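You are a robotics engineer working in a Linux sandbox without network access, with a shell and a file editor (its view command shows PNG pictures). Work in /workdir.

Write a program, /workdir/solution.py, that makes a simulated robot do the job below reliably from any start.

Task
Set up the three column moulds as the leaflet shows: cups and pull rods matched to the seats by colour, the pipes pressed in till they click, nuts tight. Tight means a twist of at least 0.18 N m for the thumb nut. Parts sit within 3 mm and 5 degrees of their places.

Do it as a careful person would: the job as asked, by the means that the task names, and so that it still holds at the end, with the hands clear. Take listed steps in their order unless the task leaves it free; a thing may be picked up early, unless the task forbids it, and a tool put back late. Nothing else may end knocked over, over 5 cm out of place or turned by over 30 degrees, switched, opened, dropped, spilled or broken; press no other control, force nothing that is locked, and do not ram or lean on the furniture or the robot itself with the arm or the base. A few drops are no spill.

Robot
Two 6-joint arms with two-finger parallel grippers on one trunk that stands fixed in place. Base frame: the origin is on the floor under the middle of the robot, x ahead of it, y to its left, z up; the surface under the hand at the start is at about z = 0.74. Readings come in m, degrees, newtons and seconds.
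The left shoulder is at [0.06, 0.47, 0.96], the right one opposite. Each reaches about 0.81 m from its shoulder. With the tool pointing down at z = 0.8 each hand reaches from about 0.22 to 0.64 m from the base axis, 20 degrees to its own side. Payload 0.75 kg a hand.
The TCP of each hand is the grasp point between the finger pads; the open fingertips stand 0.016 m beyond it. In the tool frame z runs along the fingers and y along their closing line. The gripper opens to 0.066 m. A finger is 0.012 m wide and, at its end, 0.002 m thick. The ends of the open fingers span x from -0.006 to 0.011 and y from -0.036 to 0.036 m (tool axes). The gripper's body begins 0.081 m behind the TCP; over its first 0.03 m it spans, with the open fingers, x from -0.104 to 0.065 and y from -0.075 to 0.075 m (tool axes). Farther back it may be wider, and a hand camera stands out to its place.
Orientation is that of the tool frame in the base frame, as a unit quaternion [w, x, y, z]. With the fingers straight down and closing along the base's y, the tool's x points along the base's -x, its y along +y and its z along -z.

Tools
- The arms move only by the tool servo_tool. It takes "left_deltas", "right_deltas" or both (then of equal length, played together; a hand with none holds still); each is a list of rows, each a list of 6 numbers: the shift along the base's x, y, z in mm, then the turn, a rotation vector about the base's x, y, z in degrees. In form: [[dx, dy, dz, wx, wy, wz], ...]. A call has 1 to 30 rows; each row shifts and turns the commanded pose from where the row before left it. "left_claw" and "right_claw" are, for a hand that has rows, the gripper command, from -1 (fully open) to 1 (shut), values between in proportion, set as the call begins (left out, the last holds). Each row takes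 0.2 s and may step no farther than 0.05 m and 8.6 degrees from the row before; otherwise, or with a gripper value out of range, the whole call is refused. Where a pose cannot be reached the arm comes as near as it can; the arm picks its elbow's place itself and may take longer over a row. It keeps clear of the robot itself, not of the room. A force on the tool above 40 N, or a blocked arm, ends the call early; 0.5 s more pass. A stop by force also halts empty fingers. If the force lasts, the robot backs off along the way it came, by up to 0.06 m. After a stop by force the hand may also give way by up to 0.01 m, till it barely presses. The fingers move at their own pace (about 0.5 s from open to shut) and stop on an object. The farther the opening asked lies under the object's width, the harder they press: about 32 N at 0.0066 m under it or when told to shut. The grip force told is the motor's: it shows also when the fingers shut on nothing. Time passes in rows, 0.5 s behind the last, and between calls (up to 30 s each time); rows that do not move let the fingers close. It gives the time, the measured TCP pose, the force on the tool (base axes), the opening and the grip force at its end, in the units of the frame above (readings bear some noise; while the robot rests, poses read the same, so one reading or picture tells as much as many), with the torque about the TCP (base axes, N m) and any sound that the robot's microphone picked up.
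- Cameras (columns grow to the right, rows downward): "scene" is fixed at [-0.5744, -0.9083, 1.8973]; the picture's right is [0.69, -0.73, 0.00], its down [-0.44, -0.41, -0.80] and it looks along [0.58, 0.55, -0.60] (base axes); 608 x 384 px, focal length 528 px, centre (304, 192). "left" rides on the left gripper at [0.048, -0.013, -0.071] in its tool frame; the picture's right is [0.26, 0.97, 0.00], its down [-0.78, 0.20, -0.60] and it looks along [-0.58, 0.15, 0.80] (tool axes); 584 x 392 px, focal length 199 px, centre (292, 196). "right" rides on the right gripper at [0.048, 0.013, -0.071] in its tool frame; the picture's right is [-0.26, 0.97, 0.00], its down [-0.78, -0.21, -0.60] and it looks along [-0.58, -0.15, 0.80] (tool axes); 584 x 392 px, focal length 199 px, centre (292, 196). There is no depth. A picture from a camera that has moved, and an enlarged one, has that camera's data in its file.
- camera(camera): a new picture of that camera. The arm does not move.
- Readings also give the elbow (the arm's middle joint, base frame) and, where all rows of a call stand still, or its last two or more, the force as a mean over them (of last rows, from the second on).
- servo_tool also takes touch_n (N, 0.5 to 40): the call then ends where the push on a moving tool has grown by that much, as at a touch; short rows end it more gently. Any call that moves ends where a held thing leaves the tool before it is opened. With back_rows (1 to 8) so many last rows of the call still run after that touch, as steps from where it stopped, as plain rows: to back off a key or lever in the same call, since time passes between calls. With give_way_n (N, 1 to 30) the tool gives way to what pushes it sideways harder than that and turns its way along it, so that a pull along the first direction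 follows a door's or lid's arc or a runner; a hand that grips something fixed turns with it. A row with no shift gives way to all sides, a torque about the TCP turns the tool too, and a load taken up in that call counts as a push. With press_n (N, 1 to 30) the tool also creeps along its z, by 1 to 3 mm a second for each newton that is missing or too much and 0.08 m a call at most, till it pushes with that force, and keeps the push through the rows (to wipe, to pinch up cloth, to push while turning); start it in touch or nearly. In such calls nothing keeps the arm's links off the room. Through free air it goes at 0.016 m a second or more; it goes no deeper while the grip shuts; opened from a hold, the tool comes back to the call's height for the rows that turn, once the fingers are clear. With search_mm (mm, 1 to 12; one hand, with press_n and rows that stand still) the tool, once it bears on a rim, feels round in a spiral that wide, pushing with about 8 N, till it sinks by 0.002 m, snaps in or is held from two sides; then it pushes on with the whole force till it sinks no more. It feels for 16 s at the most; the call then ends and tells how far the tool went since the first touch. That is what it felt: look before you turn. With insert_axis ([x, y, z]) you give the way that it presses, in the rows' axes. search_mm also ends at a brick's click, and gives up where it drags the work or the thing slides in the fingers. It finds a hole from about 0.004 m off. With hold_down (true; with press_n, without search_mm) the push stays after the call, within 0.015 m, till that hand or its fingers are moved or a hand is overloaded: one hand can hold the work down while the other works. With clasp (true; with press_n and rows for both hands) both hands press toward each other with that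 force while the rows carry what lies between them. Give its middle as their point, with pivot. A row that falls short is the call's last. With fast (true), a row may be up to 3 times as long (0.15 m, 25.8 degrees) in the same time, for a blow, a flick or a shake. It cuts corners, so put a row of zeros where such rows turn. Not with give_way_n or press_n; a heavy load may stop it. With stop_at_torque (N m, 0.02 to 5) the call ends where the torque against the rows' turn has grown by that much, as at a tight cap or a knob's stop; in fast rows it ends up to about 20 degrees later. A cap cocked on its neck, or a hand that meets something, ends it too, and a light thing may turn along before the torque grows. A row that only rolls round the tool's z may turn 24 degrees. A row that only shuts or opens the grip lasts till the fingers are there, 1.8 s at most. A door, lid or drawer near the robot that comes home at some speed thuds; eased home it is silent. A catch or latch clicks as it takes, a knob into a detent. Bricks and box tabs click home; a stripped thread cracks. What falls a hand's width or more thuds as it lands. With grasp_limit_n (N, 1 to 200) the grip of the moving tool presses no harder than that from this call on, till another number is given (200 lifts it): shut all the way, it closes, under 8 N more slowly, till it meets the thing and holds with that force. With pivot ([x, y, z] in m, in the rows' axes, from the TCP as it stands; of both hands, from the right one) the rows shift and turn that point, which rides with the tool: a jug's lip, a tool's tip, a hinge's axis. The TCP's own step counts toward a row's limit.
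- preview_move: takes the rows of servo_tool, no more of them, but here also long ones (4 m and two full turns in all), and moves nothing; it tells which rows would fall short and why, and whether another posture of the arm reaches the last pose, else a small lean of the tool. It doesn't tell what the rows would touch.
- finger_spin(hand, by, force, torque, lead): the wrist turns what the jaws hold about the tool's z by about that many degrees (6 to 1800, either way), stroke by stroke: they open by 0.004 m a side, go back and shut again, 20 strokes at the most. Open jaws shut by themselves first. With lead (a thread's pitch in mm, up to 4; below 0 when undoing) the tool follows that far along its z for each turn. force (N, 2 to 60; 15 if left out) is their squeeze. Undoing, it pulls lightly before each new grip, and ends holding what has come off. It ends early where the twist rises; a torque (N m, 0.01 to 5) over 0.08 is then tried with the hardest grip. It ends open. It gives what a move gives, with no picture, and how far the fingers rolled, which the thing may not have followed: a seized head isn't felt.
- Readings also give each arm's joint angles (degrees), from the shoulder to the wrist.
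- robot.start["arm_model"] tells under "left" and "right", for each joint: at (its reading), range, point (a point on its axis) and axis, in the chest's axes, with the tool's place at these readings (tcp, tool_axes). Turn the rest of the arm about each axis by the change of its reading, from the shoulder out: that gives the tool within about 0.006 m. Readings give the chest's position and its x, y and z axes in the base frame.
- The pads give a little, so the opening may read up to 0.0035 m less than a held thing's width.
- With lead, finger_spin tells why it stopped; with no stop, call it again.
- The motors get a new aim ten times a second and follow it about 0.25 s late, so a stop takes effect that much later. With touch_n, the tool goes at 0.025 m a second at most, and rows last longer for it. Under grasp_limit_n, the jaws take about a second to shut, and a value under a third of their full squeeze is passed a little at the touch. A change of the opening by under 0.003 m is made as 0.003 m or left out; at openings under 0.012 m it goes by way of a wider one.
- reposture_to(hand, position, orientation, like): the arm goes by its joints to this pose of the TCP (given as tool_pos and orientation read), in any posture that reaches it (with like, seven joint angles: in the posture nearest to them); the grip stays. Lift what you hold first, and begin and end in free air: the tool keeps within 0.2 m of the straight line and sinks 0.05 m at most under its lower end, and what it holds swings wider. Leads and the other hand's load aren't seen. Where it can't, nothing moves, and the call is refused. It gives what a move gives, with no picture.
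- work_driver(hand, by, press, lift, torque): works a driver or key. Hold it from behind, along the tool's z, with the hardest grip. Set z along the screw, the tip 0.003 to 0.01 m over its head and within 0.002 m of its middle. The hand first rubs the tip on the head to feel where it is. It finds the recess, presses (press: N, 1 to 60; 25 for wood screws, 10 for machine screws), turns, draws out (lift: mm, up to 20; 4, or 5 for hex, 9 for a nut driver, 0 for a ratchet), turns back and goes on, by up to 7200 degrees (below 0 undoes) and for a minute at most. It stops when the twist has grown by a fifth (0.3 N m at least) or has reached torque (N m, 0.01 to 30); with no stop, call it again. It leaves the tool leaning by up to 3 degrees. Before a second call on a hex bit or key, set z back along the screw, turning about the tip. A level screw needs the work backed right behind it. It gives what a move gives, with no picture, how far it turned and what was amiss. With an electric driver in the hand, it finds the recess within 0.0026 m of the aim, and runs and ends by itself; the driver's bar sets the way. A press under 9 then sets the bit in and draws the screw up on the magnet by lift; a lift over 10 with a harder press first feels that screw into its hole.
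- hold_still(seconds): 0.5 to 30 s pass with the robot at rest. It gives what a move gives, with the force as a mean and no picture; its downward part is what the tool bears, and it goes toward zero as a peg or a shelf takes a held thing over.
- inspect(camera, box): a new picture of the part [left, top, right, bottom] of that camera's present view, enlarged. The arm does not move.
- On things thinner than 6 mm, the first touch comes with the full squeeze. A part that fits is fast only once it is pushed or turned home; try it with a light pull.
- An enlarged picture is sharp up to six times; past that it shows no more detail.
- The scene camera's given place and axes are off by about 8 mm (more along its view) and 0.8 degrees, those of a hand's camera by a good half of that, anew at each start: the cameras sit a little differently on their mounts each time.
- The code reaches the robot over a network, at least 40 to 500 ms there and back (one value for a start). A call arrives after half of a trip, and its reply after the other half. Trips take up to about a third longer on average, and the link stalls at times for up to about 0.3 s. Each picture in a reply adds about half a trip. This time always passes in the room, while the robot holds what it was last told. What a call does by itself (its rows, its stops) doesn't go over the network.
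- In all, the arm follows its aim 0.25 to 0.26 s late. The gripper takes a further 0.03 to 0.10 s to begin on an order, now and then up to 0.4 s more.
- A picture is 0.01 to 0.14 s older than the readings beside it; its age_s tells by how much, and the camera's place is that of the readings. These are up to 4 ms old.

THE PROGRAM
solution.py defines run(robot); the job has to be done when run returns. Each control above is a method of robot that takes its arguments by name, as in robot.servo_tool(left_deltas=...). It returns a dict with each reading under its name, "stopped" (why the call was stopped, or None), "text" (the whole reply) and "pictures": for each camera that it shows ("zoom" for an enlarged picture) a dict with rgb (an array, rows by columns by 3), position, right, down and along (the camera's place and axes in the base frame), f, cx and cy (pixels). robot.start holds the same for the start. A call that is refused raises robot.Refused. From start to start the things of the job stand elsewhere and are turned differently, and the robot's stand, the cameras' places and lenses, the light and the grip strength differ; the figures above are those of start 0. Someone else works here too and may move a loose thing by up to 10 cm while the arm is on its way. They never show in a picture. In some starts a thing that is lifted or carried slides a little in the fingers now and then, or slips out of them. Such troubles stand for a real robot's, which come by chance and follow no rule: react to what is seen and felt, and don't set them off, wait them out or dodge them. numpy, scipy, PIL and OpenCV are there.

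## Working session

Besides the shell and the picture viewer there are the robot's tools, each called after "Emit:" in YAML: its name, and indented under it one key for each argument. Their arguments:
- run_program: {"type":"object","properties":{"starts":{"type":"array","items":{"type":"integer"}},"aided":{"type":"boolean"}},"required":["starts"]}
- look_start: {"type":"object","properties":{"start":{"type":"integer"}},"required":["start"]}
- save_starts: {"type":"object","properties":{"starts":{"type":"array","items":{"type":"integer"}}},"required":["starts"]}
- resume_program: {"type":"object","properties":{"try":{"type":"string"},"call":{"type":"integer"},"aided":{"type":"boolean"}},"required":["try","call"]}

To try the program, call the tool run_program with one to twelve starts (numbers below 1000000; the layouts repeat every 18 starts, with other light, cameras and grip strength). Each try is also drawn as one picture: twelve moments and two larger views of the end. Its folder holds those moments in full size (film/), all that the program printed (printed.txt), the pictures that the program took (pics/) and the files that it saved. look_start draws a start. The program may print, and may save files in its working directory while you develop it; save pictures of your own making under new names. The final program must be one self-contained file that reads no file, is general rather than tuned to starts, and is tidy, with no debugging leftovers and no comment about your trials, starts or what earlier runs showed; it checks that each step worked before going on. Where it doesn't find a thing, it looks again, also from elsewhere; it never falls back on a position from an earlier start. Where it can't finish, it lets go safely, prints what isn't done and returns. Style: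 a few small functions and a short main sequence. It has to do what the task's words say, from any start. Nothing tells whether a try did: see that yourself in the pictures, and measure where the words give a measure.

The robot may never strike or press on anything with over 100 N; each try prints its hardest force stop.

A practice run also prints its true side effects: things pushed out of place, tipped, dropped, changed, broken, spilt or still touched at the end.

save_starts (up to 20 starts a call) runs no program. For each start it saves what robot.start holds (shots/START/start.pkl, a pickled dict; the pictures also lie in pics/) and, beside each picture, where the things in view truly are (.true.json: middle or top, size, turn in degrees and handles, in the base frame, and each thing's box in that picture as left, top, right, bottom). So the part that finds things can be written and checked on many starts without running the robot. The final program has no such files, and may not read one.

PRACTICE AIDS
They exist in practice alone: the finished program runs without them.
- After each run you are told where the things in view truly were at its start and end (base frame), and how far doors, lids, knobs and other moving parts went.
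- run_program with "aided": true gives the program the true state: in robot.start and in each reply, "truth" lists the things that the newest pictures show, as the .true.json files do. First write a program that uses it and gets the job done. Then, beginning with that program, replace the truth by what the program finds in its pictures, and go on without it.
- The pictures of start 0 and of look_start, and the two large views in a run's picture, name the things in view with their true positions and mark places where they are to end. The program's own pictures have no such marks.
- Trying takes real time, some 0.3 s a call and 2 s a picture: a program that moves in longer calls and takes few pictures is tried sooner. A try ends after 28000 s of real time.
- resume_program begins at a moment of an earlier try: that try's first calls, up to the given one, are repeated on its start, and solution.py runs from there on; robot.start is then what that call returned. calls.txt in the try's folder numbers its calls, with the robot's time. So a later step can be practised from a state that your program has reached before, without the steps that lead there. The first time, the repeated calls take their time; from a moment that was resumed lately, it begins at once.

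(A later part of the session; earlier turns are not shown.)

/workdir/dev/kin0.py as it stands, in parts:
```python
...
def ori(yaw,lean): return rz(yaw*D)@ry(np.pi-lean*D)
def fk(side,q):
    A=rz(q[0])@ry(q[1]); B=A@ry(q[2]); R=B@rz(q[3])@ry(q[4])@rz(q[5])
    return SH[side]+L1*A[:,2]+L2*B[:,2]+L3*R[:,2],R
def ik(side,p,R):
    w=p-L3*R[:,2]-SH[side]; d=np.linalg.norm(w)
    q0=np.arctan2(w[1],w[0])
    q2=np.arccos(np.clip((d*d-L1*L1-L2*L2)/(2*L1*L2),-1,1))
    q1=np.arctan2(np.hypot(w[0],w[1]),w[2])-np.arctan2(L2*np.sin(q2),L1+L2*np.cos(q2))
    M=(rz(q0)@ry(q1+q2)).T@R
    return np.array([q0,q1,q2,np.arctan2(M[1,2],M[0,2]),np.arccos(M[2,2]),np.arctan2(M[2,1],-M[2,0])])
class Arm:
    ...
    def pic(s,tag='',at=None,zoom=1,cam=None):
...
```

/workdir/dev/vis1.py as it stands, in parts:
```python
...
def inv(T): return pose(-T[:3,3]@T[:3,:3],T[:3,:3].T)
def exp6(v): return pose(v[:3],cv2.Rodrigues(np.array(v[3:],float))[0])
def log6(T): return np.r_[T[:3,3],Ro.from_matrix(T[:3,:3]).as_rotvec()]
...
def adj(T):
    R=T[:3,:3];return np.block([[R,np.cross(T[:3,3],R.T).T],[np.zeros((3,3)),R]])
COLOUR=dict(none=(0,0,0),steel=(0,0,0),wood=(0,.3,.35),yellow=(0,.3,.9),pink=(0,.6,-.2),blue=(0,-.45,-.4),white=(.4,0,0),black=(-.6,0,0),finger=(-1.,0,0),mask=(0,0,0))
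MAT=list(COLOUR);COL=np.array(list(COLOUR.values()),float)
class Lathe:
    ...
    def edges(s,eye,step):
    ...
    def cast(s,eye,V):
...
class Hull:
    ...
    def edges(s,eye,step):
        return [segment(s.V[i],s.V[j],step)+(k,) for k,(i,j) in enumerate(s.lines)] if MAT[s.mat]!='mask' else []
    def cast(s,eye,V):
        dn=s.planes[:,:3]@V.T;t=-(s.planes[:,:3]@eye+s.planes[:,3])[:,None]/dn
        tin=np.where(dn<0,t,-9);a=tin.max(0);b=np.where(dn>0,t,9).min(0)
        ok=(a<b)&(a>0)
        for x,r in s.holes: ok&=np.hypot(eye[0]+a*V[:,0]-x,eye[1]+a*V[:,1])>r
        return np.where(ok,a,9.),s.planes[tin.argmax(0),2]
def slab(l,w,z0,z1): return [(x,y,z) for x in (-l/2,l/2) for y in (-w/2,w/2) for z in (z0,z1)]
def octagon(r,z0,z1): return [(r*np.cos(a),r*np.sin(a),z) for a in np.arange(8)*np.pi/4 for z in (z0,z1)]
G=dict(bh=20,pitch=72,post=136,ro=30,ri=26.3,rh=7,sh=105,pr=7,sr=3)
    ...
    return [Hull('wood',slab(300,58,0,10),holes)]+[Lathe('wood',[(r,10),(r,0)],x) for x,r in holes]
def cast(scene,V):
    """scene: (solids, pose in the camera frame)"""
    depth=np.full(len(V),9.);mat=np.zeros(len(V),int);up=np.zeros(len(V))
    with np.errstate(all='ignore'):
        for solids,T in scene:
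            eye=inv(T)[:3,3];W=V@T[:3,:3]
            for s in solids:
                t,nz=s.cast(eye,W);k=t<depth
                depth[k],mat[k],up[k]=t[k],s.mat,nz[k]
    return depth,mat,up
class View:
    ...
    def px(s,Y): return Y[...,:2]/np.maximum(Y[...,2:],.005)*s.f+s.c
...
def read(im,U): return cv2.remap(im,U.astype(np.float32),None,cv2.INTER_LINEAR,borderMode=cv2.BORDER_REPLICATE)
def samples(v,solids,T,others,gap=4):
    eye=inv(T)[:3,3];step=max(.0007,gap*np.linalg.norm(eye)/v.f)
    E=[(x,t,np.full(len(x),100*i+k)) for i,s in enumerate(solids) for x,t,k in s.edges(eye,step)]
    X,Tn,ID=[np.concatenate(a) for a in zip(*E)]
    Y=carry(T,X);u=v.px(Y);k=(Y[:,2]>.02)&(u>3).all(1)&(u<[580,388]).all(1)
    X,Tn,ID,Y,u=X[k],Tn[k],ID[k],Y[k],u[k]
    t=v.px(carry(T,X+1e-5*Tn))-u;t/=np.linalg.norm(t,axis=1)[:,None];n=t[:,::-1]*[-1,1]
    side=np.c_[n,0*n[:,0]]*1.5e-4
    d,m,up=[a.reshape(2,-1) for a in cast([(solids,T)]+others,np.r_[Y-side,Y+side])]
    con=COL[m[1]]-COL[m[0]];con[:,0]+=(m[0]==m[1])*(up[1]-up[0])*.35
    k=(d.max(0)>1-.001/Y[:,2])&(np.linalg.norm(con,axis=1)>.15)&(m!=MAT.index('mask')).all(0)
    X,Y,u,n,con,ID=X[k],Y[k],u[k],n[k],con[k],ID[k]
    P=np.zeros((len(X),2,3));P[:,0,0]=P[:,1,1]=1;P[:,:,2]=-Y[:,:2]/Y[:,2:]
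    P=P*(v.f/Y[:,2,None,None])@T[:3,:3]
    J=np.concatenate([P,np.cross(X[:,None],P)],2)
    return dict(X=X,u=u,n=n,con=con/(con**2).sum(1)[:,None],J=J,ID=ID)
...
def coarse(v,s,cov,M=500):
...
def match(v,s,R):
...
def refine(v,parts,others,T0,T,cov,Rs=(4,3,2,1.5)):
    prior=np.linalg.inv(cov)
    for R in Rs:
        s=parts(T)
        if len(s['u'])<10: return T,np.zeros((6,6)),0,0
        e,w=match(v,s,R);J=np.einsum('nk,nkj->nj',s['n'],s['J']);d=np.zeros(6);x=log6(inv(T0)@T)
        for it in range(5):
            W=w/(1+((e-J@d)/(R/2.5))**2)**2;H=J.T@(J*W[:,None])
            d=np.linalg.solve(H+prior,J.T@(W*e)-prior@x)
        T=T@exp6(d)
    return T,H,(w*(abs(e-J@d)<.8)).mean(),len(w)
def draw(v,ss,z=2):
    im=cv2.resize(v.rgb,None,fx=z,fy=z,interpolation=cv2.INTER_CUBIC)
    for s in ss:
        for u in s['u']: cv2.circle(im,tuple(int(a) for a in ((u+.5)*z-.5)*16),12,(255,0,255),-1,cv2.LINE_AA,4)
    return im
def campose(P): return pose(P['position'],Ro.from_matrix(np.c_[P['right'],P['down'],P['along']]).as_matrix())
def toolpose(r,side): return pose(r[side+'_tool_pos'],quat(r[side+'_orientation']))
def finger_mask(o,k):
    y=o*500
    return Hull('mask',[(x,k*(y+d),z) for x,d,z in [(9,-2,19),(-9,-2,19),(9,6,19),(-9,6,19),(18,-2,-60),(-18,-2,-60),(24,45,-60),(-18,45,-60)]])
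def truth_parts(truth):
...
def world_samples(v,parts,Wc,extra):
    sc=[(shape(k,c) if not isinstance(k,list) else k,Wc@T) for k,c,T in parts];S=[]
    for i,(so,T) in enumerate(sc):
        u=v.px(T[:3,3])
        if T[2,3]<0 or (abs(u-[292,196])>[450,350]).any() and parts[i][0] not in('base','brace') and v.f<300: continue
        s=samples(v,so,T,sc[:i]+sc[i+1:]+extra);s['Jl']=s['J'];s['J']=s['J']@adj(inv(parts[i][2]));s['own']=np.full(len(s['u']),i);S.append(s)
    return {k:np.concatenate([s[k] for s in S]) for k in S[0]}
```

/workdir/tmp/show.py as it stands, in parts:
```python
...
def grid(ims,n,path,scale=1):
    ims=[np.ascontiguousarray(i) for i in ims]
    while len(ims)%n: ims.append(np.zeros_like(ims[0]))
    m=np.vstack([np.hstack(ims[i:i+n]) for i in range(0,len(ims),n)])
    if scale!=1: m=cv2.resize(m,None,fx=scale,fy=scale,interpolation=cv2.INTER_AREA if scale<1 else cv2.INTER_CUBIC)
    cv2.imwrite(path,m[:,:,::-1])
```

View /workdir/tmp/a.png

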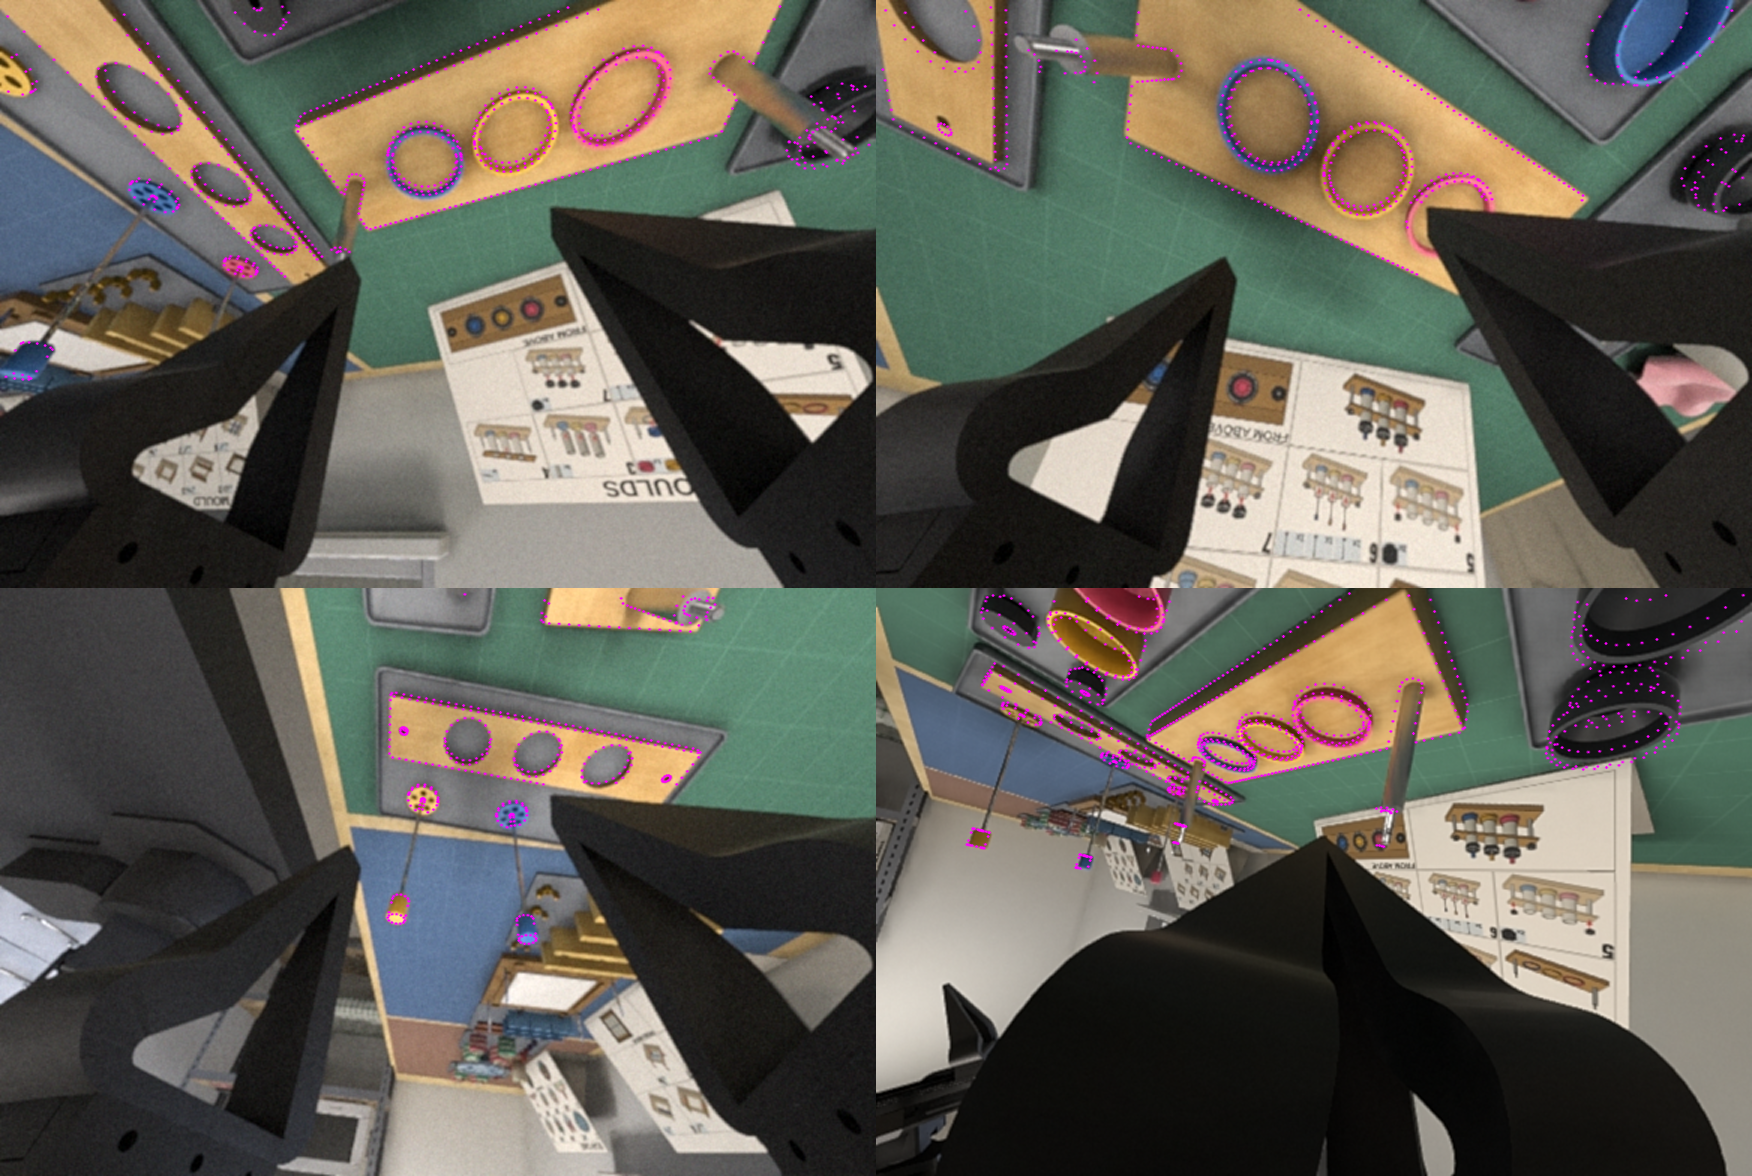

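```bash
cd /workdir; cat >> dev/kin0.py <<'E'
class Arm2(Arm):
    def goq(s,q,n=None,**k):
        q0=ik(s.side,s.p,s.R);p1,R1=fk(s.side,q)
        n=n or int(max(abs(q-q0).max()/(7*D),np.linalg.norm(p1-s.p)/.035,Ro.from_matrix(R1@s.R.T).magnitude()/(6.5*D)))+1
        rows=[]
        for i in range(1,n+1):
            p,R=fk(s.side,q0+(q-q0)*i/n)
            rows.append([float(v) for v in np.r_[(p-s.p)*1000,Ro.from_matrix(R@s.R.T).as_rotvec(degrees=True)]]);s.p,s.R=p,R
        r=s.last=s.r.servo_tool(**{s.side+'_deltas':rows},**k)
        s.log.append(dict(kind='move',side=s.side,cp=s.p,cR=s.R,q0=q0,r=r,k=k,n=n))
        for key in r:
            if 'reach' in key or key=='stopped' and r[key]: print(key,r[key])
        return r
    def go(s,p,R,**k):
        q=ik(s.side,np.array(p,float),R)
        if q[2]<15*D or q[4]<17*D or q[4]>115*D or abs(q[5])>170*D or abs(q[3])>120*D: print('skip',p,np.round(q/D));return None
        return s.goq(q,**k)
E
cat > solution.py <<'E'
import sys; sys.path.insert(0,'/workdir/dev')
from kin0 import *
def run(robot):
    log=[];T={};rng=np.random.default_rng(int(robot.start['left_tool_pos'][0]*1e4))
    for t in robot.start['truth']: T.setdefault(t['name'],[]).append(np.array(t['centre']))
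    B=T['column mould base'][0]*[1,1,0]+[0,0,.76];geo=B[0]>.504 and B[0]<.506
    R=Arm2(robot,'right',log);L=Arm2(robot,'left',log)
    L.go([.3,.42,1.05],ori(0,0))
    def tour(A,sg,n):
        k=0
        while k<n:
            yaw=sg*rng.uniform(-30,130);lean=rng.uniform(-10,40)
            if k%5==4: yaw=sg*rng.uniform(-130,-60);lean=rng.uniform(-35,-10)
            O=ori(yaw,lean);t=B+[rng.uniform(-.12,.0),rng.uniform(-.08,.08)-sg*.03,0]
            p=t-rng.uniform(.17,.25)*O[:,2];q=ik(A.side,p,O)
            if p[2]<.93 or q[2]<20*D or q[4]<22*D or q[4]>110*D or abs(q[5])>165*D or abs(q[3])>100*D or p[1]*sg<-.23: continue
            A.goq(q);A.pic();k+=1
            if k%3==0:
                for j in range(2):
                    q=q+rng.normal(size=6)*1.3*D;A.goq(q)
                A.pic()
    R.go(R.p*[1,1,0]+[0,0,1.03],R.R)
    tour(R,1,14)
    if geo:
        R.go([.38,-.16,1.0],ori(0,15))
        R.go([.42,-.2,.90],ori(-10,25));R.pic()
        R.pic('post',B+[0,-.135,.08],3.5);R.pic('ring',B+[0,-.07,0],3)
        R.go([.36,-.16,.93],ori(0,0))
        R.go([.33,-.19,.82],ori(-10,15));R.pic()
        R.pic('nut',T['thumb nut'][0] if T['thumb nut'][0][0]>.35 else T['thumb nut'][1],4);R.pic('cup',T['yellow base cup'][0],2)
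        R.go([.33,-.2,1.0],ori(0,0))
        R.go([.44,-.34,1.0],ori(-20,10));R.pic()
        R.pic('rod',T['blue pull rod'][0]+[0,0,.07],3);R.pic('rod',T['blue pull rod'][0]-[0,0,.085],5);R.pic('brace',T['wooden brace'][0]+[.07,0,0],3)
    R.go([.3,-.2,1.05],ori(0,0));R.go([.3,-.38,1.08],ori(0,0))
    tour(L,-1,14)
    if geo:
        L.go([.36,.08,1.0],ori(0,10));L.pic()
        C=sorted(T['pouring collar'],key=lambda c:c[0]);P=sorted(T['mould pipe'],key=lambda c:c[0])
        L.pic('collar',C[1],5);L.pic('pipe',P[0]+[0,0,.03],2)
        L.go([.38,.06,.87],ori(0,15));L.pic()
        L.pic('collar',C[1],3);L.pic('collar',C[2],4)
        L.go([.36,.06,1.0],ori(0,10))
    L.go([.42,.1,.98],ori(-30,0))
    for c in (1,0,-1):
        L.goq(ik('left',L.p,L.R),n=3,left_claw=c);L.pic('claw');L.pic('clawz',L.p+.008*L.R[:,2],2)
    pickle.dump(log,open('log.pkl','wb'))
E
```

```text
(no output)
```

Emit:
run_program:
  starts: [12,3,5]
  aided: true

```text
start 12: the program ran to its end; ended at 158 s after 119 calls; force stops 0; side effects: none; picture: runs/006_start12/film.png
truly, at the start (base frame, m): column mould base middle [0.505, -0.107, 0.803], turned -91.0 degrees; pink base cup middle [0.369, -0.076, 0.756], turned 90.0 degrees; pink pull rod middle [0.607, -0.426, 0.833], turned 88.0 degrees; pouring collar middle [0.367, 0.127, 0.761], turned 90.0 degrees; yellow base cup middle [0.369, -0.156, 0.756], turned 90.0 degrees; yellow pull rod middle [0.387, -0.42, 0.833], turned 88.0 degrees; pouring collar middle [0.459, 0.127, 0.761], turned 90.0 degrees; blue base cup middle [0.369, 0.004, 0.756], turned 90.0 degrees; blue pull rod middle [0.497, -0.423, 0.833], turned 88.0 degrees; pouring collar middle [0.551, 0.127, 0.761], turned 90.0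 degrees; wooden brace middle [0.5, -0.345, 0.749], turned 178.0 degrees; mould pipe middle [0.367, 0.209, 0.804], turned 90.0 degrees; mould pipe middle [0.467, 0.223, 0.766], turned 99.0 degrees; mould pipe middle [0.551, 0.209, 0.804], turned 90.0 degrees; thumb nut middle [0.292, -0.238, 0.749], turned 174.0 degrees; thumb nut middle [0.393, -0.228, 0.753], turned 90.0 degrees
truly, at the end (base frame, m): column mould base middle [0.505, -0.107, 0.803], turned -91.0 degrees; pink base cup middle [0.369, -0.076, 0.756], turned 90.0 degrees; pink pull rod middle [0.607, -0.426, 0.833], turned 88.0 degrees; pouring collar middle [0.367, 0.127, 0.761], turned 90.0 degrees; yellow base cup middle [0.369, -0.156, 0.756], turned 90.0 degrees; yellow pull rod middle [0.387, -0.42, 0.833], turned 88.0 degrees; pouring collar middle [0.459, 0.127, 0.761], turned 90.0 degrees; blue base cup middle [0.369, 0.004, 0.756], turned 90.0 degrees; blue pull rod middle [0.497, -0.423, 0.833], turned 88.0 degrees; pouring collar middle [0.551, 0.127, 0.761], turned 90.0 degrees; wooden brace middle [0.5, -0.345, 0.749], turned 178.0 degrees; mould pipe middle [0.367, 0.209, 0.804], turned 90.0 degrees; mould pipe middle [0.467, 0.223, 0.766], turned 99.0 degrees; mould pipe middle [0.551, 0.209, 0.804], turned 90.0 degrees; thumb nut middle [0.292, -0.238, 0.749], turned 174.0 degrees; thumb nut middle [0.393, -0.228, 0.753], turned 90.0 degrees

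start 3: the program crashed; ended at 100 s after 58 calls; force stops 0; side effects: none; picture: runs/006_start3/film.png
truly, at the start (base frame, m): column mould base middle [0.523, -0.119, 0.803], turned -84.0 degrees; pink base cup middle [0.35, -0.079, 0.756], turned 104.0 degrees; pink pull rod middle [0.549, -0.429, 0.833], turned 90.0 degrees; pouring collar middle [0.377, 0.127, 0.761], turned 86.0 degrees; yellow base cup middle [0.369, -0.156, 0.756], turned 90.0 degrees; yellow pull rod middle [0.329, -0.428, 0.833], turned 90.0 degrees; pouring collar middle [0.46, 0.101, 0.761], turned 64.0 degrees; blue base cup middle [0.369, 0.004, 0.756], turned 90.0 degrees; blue pull rod middle [0.439, -0.429, 0.833], turned 90.0 degrees; pouring collar middle [0.56, 0.113, 0.761], turned 86.0 degrees; wooden brace middle [0.44, -0.351, 0.749], turned 180.0 degrees; mould pipe middle [0.383, 0.209, 0.804], turned 86.0 degrees; mould pipe middle [0.449, 0.221, 0.804], turned 86.0 degrees; mould pipe middle [0.566, 0.195, 0.804], turned 86.0 degrees; thumb nut middle [0.308, -0.244, 0.751], turned -68.0 degrees; thumb nut middle [0.393, -0.228, 0.753], turned 90.0 degrees
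truly, at the end (base frame, m): column mould base middle [0.523, -0.119, 0.803], turned -84.0 degrees; pink base cup middle [0.35, -0.079, 0.756], turned 104.0 degrees; pink pull rod middle [0.549, -0.429, 0.833], turned 90.0 degrees; pouring collar middle [0.377, 0.127, 0.761], turned 86.0 degrees; yellow base cup middle [0.369, -0.156, 0.756], turned 90.0 degrees; yellow pull rod middle [0.329, -0.428, 0.833], turned 90.0 degrees; pouring collar middle [0.46, 0.101, 0.761], turned 64.0 degrees; blue base cup middle [0.369, 0.004, 0.756], turned 90.0 degrees; blue pull rod middle [0.439, -0.429, 0.833], turned 90.0 degrees; pouring collar middle [0.56, 0.113, 0.761], turned 86.0 degrees; wooden brace middle [0.44, -0.351, 0.749], turned 180.0 degrees; mould pipe middle [0.383, 0.209, 0.804], turned 86.0 degrees; mould pipe middle [0.449, 0.221, 0.804], turned 86.0 degrees; mould pipe middle [0.566, 0.195, 0.804], turned 86.0 degrees; thumb nut middle [0.308, -0.244, 0.751], turned -68.0 degrees; thumb nut middle [0.393, -0.228, 0.753], turned 90.0 degrees
Traceback (most recent call last):
  File "solution.py", line 35, in run
    tour(L,-1,14)
    ~~~~^^^^^^^^^
  File "solution.py", line 17, in tour
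    A.goq(q);A.pic();k+=1
    ~~~~~^^^
  File "/workdir/dev/kin0.py", line 57, in goq
    r=s.last=s.r.servo_tool(**{s.side+'_deltas':rows},**k)
             ~~~~~~~~~~~~~~^^^^^^^^^^^^^^^^^^^^^^^^^^^^^^^
Refused: the rows must be a list of 1 to 30 entries

start 5: the program ran to its end; ended at 156 s after 93 calls; force stops 0; side effects: none; picture: runs/006_start5/film.png
truly, at the start (base frame, m): column mould base middle [0.522, 0.052, 0.803], turned -95.0 degrees; pink base cup middle [0.369, 0.074, 0.756], turned 90.0 degrees; pink pull rod middle [0.598, -0.273, 0.833], turned 92.0 degrees; pouring collar middle [0.367, 0.272, 0.761], turned 90.0 degrees; yellow base cup middle [0.389, -0.008, 0.756], turned -136.0 degrees; yellow pull rod middle [0.378, -0.279, 0.833], turned 92.0 degrees; pouring collar middle [0.459, 0.272, 0.761], turned 90.0 degrees; blue base cup middle [0.369, 0.154, 0.756], turned 90.0 degrees; blue pull rod middle [0.488, -0.276, 0.833], turned 92.0 degrees; pouring collar middle [0.551, 0.272, 0.761], turned 90.0 degrees; wooden brace middle [0.485, -0.198, 0.749], turned -178.0 degrees; mould pipe middle [0.367, 0.354, 0.804], turned 90.0 degrees; mould pipe middle [0.432, 0.361, 0.804], turned 147.0 degrees; mould pipe middle [0.551, 0.354, 0.804], turned 90.0 degrees; thumb nut middle [0.308, -0.097, 0.751], turned -97.0 degrees; thumb nut middle [0.393, -0.078, 0.753], turned 90.0 degrees
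truly, at the end (base frame, m): column mould base middle [0.522, 0.052, 0.803], turned -95.0 degrees; pink base cup middle [0.369, 0.074, 0.756], turned 90.0 degrees; pink pull rod middle [0.598, -0.273, 0.833], turned 92.0 degrees; pouring collar middle [0.367, 0.272, 0.761], turned 90.0 degrees; yellow base cup middle [0.389, -0.008, 0.756], turned -136.0 degrees; yellow pull rod middle [0.378, -0.279, 0.833], turned 92.0 degrees; pouring collar middle [0.459, 0.272, 0.761], turned 90.0 degrees; blue base cup middle [0.369, 0.154, 0.756], turned 90.0 degrees; blue pull rod middle [0.488, -0.276, 0.833], turned 92.0 degrees; pouring collar middle [0.551, 0.272, 0.761], turned 90.0 degrees; wooden brace middle [0.485, -0.198, 0.749], turned -178.0 degrees; mould pipe middle [0.367, 0.354, 0.804], turned 90.0 degrees; mould pipe middle [0.432, 0.361, 0.804], turned 147.0 degrees; mould pipe middle [0.551, 0.354, 0.804], turned 90.0 degrees; thumb nut middle [0.308, -0.097, 0.751], turned -97.0 degrees; thumb nut middle [0.393, -0.078, 0.753], turned 90.0 degrees
skip [0.3502 0.0081 1.03  ] [ 59.  64.   0.   0. 117.  58.]
```

```bash
cd /workdir; ls -lt --time-style=full-iso runs/00[6-8]*/log.pkl runs/00[6-8]*/solution.py
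```

```text
-rw-r--r-- 1 agent agent 40131821 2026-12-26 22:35:15.096753115 +0000 runs/006_start12/log.pkl
-rw-r--r-- 1 agent agent 29090924 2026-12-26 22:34:56.956753930 +0000 runs/006_start5/log.pkl
-rw-r--r-- 1 agent agent     2384 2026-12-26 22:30:47.187586271 +0000 runs/006_start3/solution.py
-rw-r--r-- 1 agent agent     2384 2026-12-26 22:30:45.686011021 +0000 runs/006_start12/solution.py
-rw-r--r-- 1 agent agent     2384 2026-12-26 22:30:45.589525860 +0000 runs/006_start5/solution.py
```

```bash
cd /workdir
cat > tmp/f3.py <<'E'
import sys;sys.path[:0]=['dev','tmp']
from vis1 import *;from show import grid
import json
np.set_printoptions(suppress=True,linewidth=200,precision=2)
run=sys.argv[1];st=run.split('start')[1]
log=pickle.load(open(f'runs/{run}/log.pkl','rb'))
parts=truth_parts(json.load(open(f'shots/{st}/pics/000_scene.true.json'))['things'])
PP=[l for l in log if l['kind']=='pic'];ims=[]
for i,l in enumerate(PP):
    P=l['P'];C0=campose(P);side=l['side'];v=View(P)
    o=l['r'][side+'_opening'];ex=l['ex']=[([finger_mask(o,1),finger_mask(o,-1)],inv(C0)@toolpose(l['r'],side))]
    if l['zoom']>1: l['C']=C;continue
    A=adj(C0);cov=A@np.diag([.008]*3+[.04]*3)**2@A.T
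    f=lambda W:world_samples(v,parts,W,ex)
    best=None
    for k in range(3):
        W0=inv(C0);W=W0@exp6(coarse(v,f(W0),cov,1000));W=W@exp6(coarse(v,f(W),cov/16))
        r=refine(v,f,None,W0,W,cov)
        if best is None or r[2]>best[2]: best=r
    W,H,q,n=best
    C=l['C']=inv(W);l['q']=q
print(run,[round(l['q'],2) for l in PP if l['zoom']==1])
pickle.dump((PP,parts),open(f'tmp/fit{st}.pkl','wb'))
E
export OMP_NUM_THREADS=1; python3 tmp/f3.py 006_start12 | sed 's/np.float64//g' & python3 tmp/f3.py 006_start5 | sed 's/np.float64//g'; wait
python3 -c "
import sys;sys.path[:0]=['dev','tmp']
from vis1 import *;from show import grid
PP,parts=pickle.load(open('tmp/fit12.pkl','rb'))
ims=[]
for i,l in enumerate(PP):
    if l['zoom']>1:
        im=l['P']['rgb'].copy();cv2.putText(im,str(i),(5,25),0,.8,(255,0,0),2);ims.append(im)
grid(ims[:12],3,'tmp/a.png')
"
```

```text
006_start5 [(0.57), (0.55), (0.5), (0.53), (0.49), (0.63), (0.54), (0.53), (0.6), (0.59), (0.6), (0.61), (0.59), (0.47), (0.53), (0.53), (0.53), (0.52), (0.57), (0.45), (0.51), (0.51), (0.43), (0.55), (0.53), (0.54), (0.47), (0.53), (0.48), (0.45), (0.46), (0.54), (0.49), (0.51), (0.5), (0.54), (0.57), (0.53), (0.5)]
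006_start12 [(0.46), (0.47), (0.41), (0.41), (0.47), (0.54), (0.54), (0.52), (0.42), (0.4), (0.49), (0.47), (0.59), (0.51), (0.45), (0.41), (0.46), (0.49), (0.46), (0.44), (0.54), (0.43), (0.52), (0.57), (0.58), (0.53), (0.53), (0.61), (0.63), (0.52), (0.55), (0.44), (0.46), (0.53), (0.56), (0.49), (0.52), (0.53), (0.51), (0.47), (0.44), (0.55), (0.58), (0.52)]
```

View /workdir/tmp/a.png

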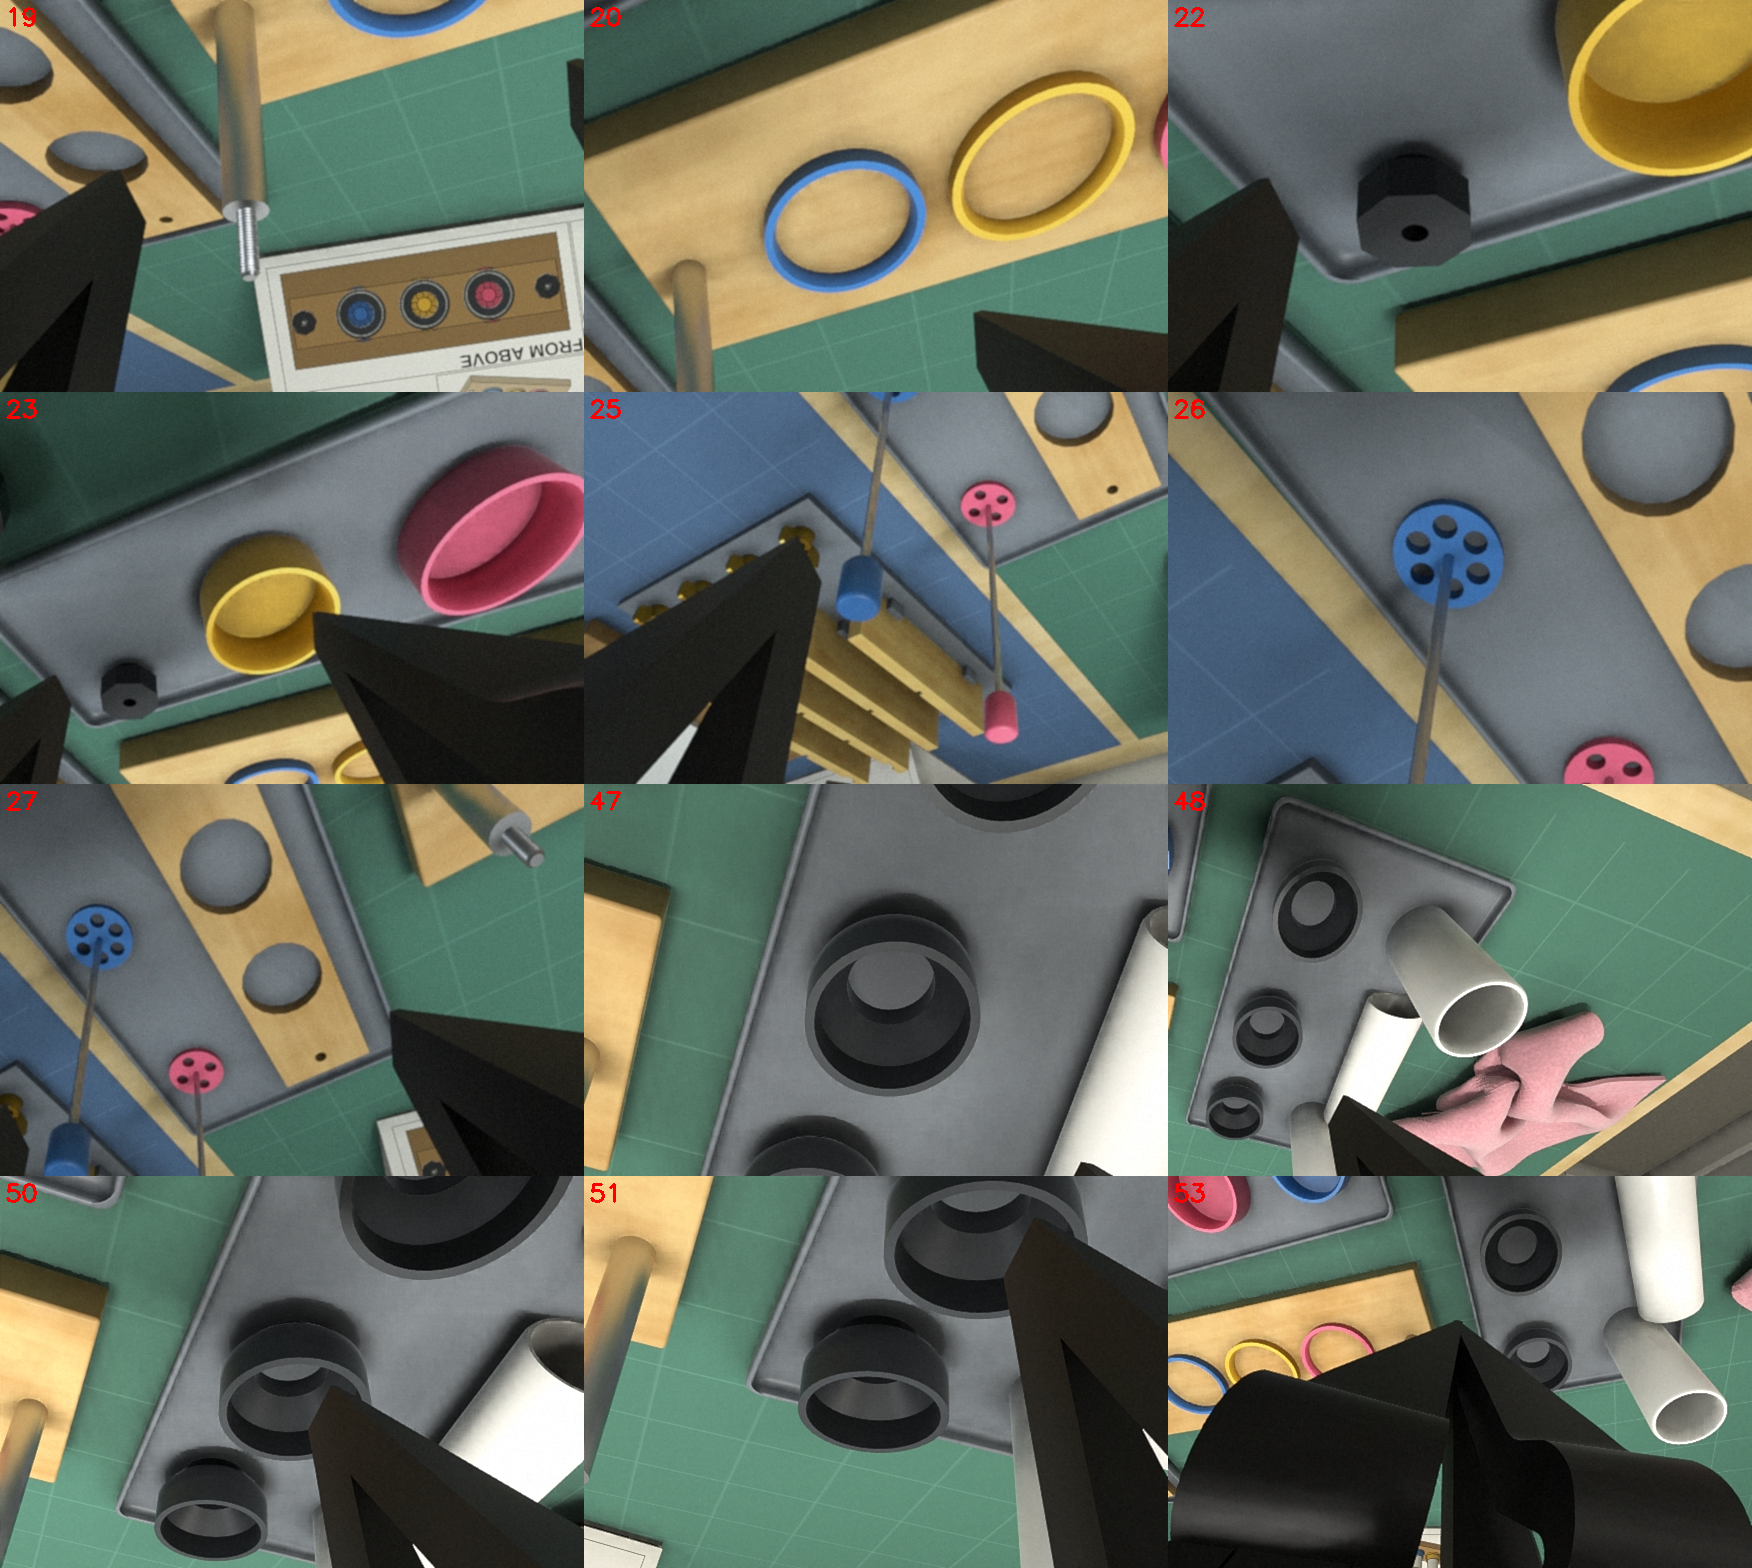

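```bash
cd /workdir; python3 - <<'E'
s=open('dev/vis1.py').read()
a=s.index("G=dict(");b=s.index("def cast(scene")
s=s[:a]+'''G=dict(bh=20,pitch=72,post=136,ro=30,ri=26.3,rh=27,sh=105,pr=7,sr=3,st=127,cr=25.5,ci=22.5,cf=3,ch=24,po=22,pi=19.5,
 k0=16,k1=19,kz1=8,k2=22,kz2=11,kz3=20,k3=28,k4=25,kz4=21,kz5=11,kh=34,n0=3,n1=9,nz=6,n2=14.5,nh=18,fr=18,fh=4,rr=2,kn=7,knz=158,rt=178,hr=23,hs=3.6,bw=58,bt=10)
import os,json
if os.path.exists('/workdir/tmp/G.json'): G.update(json.load(open('/workdir/tmp/G.json')))
def shape(kind,col=None):
    g=type('g',(),G);b=g.bh
    if kind=='base':
        ring=[(g.ro,b),(g.ro,g.rh),(g.ri,g.rh),(g.ri,b)]
        post=[(g.pr,b),(g.pr,g.sh),(g.sr,g.sh),(g.sr,g.st),(0,g.st)]
        return [Hull('wood',slab(310,110,0,b))]+[Lathe(c,ring,k*g.pitch) for k,c in zip((-1,0,1),('pink','yellow','blue'))]+[Lathe('steel',post,k*g.post) for k in (-1,1)]
    if kind=='cup': return [Lathe(col,[(0,0),(g.cr,0),(g.cr,g.ch),(g.ci,g.ch),(g.ci,g.cf),(0,g.cf)])]
    if kind=='pipe': return [Lathe('white',[(g.pi,0),(g.po,0),(g.po,120),(g.pi,120),(g.pi,0)])]
    if kind=='collar': return [Lathe('black',[(g.k0,0),(g.k1,0),(g.k1,g.kz1),(g.k2,g.kz1),(g.k2,g.kz2),(g.k3,g.kz3),(g.k3,g.kh),(g.k4,g.kh),(g.k4,g.kz4),(g.k0,g.kz5),(g.k0,0)])]
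    if kind=='nut': return [Lathe('black',[(g.n0,g.nh+.01),(g.n0,0),(g.n1,0),(g.n1,g.nz)]),Hull('black',octagon(g.n2,g.nz,g.nh),[(0,g.n0)])]
    if kind=='rod': return [Lathe(col,[(0,0),(g.fr,0),(g.fr,g.fh),(0,g.fh)]),Lathe('steel',[(g.rr,g.fh),(g.rr,g.knz)]),Lathe(col,[(0,g.knz),(g.kn,g.knz),(g.kn,g.rt),(0,g.rt)])]
    holes=[(k*g.pitch,g.hr) for k in (-1,0,1)]+[(k*g.post,g.hs) for k in (-1,1)]
    return [Hull('wood',slab(300,g.bw,0,g.bt),holes)]+[Lathe('wood',[(r,g.bt),(r,0)],x) for x,r in holes]
'''+s[b:]
s=s.replace("X,Tn,ID=[np.concatenate(a) for a in zip(*E)]","X,Tn,ID=[np.concatenate(a) for a in zip(*E)];ID=np.c_[ID,np.arange(len(ID))]")
s=s.replace("steel=(0,0,0)","steel=(0,.1,0)")
open('dev/vis1.py','w').write(s)
E
cat > tmp/ba.py <<'E'
import sys;sys.path[:0]=['dev','tmp']
from vis1 import *;import vis1;from show import grid
np.set_printoptions(suppress=True,linewidth=200,precision=2)
sets={st:pickle.load(open(f'tmp/fit{st}.pkl','rb')) for st in sys.argv[2:]}
keys=list(G);G0=dict(G)
truth={st:truth_parts(json.load(open(f'shots/{st}/pics/000_scene.true.json'))['things']) for st in sets}
KINDS=['base','cup','pipe','collar','nut','rod','brace']
def allX(so,eye,step): return np.concatenate([x for s in so for x,t,k in s.edges(eye,step)])
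for R in eval(sys.argv[1]):
    alt={}
    for kind in KINDS:
        so=shape(kind,'blue');e=np.array([.2,.1,.3]);X=allX(so,e,.00513);alt[kind]=[]
        for j,k in enumerate(keys):
            G[k]+=1e-4;so2=shape(kind,'blue');G[k]-=1e-4
            X2=allX(so2,e,.00513)
            if X2.shape!=X.shape or abs(X2-X).max()>1e-12: alt[kind].append((j,so2))
    n=len(keys);idx={}
    for st,(PP,parts) in sets.items():
        for i in range(len(parts)): idx[st,'p',i]=n;n+=6
        for i,l in enumerate(PP):
            if l['zoom']==1: cur=n;n+=6
            idx[st,'c',i]=cur
    blocks=[]
    for st,(PP,parts) in sets.items():
        shp=[shape(k,c) for k,c,T in parts]
        for i,l in enumerate(PP):
            v=View(l['P']);W=inv(l['C']);sc=[(so,W@p[2]) for so,p in zip(shp,parts)]
            for j,(so,T) in enumerate(sc):
                if T[2,3]<0 or np.linalg.norm(T[:3,3])/v.f>.0018 or (abs(v.px(T[:3,3])-[292,196])>np.array([292,196])+v.f/T[2,3]*.16).any(): continue
                s=samples(v,so,T,sc[:j]+sc[j+1:]+l['ex'],5)
                if len(s['u'])<10: continue
                e,w=match(v,s,R*(1 if l['zoom']==1 else 2));J=np.einsum('nk,nkj->nj',s['n'],s['J'])
                eye=inv(T)[:3,3];step=max(.0007,5*np.linalg.norm(eye)/v.f);X=allX(so,eye,step)
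                cols=[J,-J@adj(inv(T))];ii=list(range(idx[st,'p',j],idx[st,'p',j]+6))+list(range(idx[st,'c',i],idx[st,'c',i]+6))
                for k,so2 in alt[parts[j][0]]:
                    X2=allX(so2,eye,step)
                    if X2.shape==X.shape: cols.append((((X2-X)[s['ID'][:,1]]*J[:,:3]).sum(1)/1e-4)[:,None]);ii.append(k)
                blocks.append((np.array(ii),np.hstack(cols),e,w*(1 if l['zoom']==1 else 3),R*(1 if l['zoom']==1 else 2)))
    d=np.zeros(n)
    for it in range(4):
        H=np.eye(n)*1.;b=np.zeros(n)
        for j,k in enumerate(keys): H[j,j]+=1e4 if k in('cr','ch','po','kh','k3','nh','rt','fr','bw','bt','st') else 1
        for st,(PP,parts) in sets.items():
            for i,(k,c,T) in enumerate(parts):
                o=idx[st,'p',i];x=log6(inv(truth[st][i][2])@T);w=100/np.array([.0004,.0004,.0001,.001,.001,.01 if k in('base','brace','nut') else .001])**2
                if k=='nut' or abs(T[2,2])<.5: w[:]=100/np.array([.002,.002,.002,.1,.1,.1])**2
                H[o:o+6,o:o+6]+=np.diag(w);b[o:o+6]-=w*x
        for ii,J,e,w,r in blocks:
            W=w/(1+((e-J@d[ii])/(r/2.5))**2)**2
            H[np.ix_(ii,ii)]+=J.T@(J*W[:,None]);b[ii]+=J.T@(W*e)
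        d=np.linalg.solve(H,b)
    for j,k in enumerate(keys): G[k]+=float(np.clip(d[j],-2,2))
    for st,(PP,parts) in sets.items():
        for i,p in enumerate(parts): o=idx[st,'p',i];p[2]=p[2]@exp6(d[o:o+6])
        for i,l in enumerate(PP): o=idx[st,'c',i];l['C']=l['C']@exp6(d[o:o+6])
    print(R,np.mean(np.concatenate([(w>0)*(abs(e)<.6) for ii,J,e,w,r in blocks])))
print({k:round(v,1) for k,v in G.items()})
json.dump(G,open('tmp/G.json','w'))
for st in sets: pickle.dump(sets[st],open(f'tmp/fit{st}.pkl','wb'))
E
export OMP_NUM_THREADS=2; time python3 tmp/ba.py "(4,4,3,3,2,2,1.5,1.5)" 12 5
cat > tmp/ov.py <<'E'
import sys;sys.path[:0]=['dev','tmp']
from vis1 import *;from show import grid
PP,parts=pickle.load(open(f'tmp/fit{sys.argv[1]}.pkl','rb'));ims=[]
for i in eval(sys.argv[2]):
    l=PP[i];v=View(l['P']);ims.append(draw(v,[world_samples(v,parts,inv(l['C']),l['ex'])],1))
grid(ims,3,'tmp/a.png')
E
python3 tmp/ov.py 12 "(19,20,22,23,25,27,47,50,48)"
```

```text
4 0.4200466303008974
4 0.5588484524128089
3 0.5832797855132835
3 0.5959119146756919
2 0.6018316324256874
2 0.6016308671439936
1.5 0.6063023711891603
1.5 0.5992879394748554
{'bh': 22.2, 'pitch': 71.5, 'post': 136.8, 'ro': 30.6, 'ri': 27.6, 'rh': 33.0, 'sh': 108.2, 'pr': 7.6, 'sr': 1.1, 'st': 127.0, 'cr': 25.6, 'ci': 23.4, 'cf': 2.2, 'ch': 23.8, 'po': 22.0, 'pi': 19.4, 'k0': 14.8, 'k1': 16.9, 'kz1': 1.5, 'k2': 16.0, 'kz2': -1.0, 'kz3': 18.0, 'k3': 28.0, 'k4': 24.8, 'kz4': 20.4, 'kz5': 9.7, 'kh': 33.8, 'n0': 2.8, 'n1': 9.0, 'nz': 5.9, 'n2': 14.4, 'nh': 18.0, 'fr': 18.1, 'fh': 5.4, 'rr': 1.9, 'kn': 7.5, 'knz': 158.4, 'rt': 178.0, 'hr': 23.1, 'hs': 3.3, 'bw': 57.9, 'bt': 9.7}
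real	1m0.847s
user	1m0.638s
sys	0m0.320s
```

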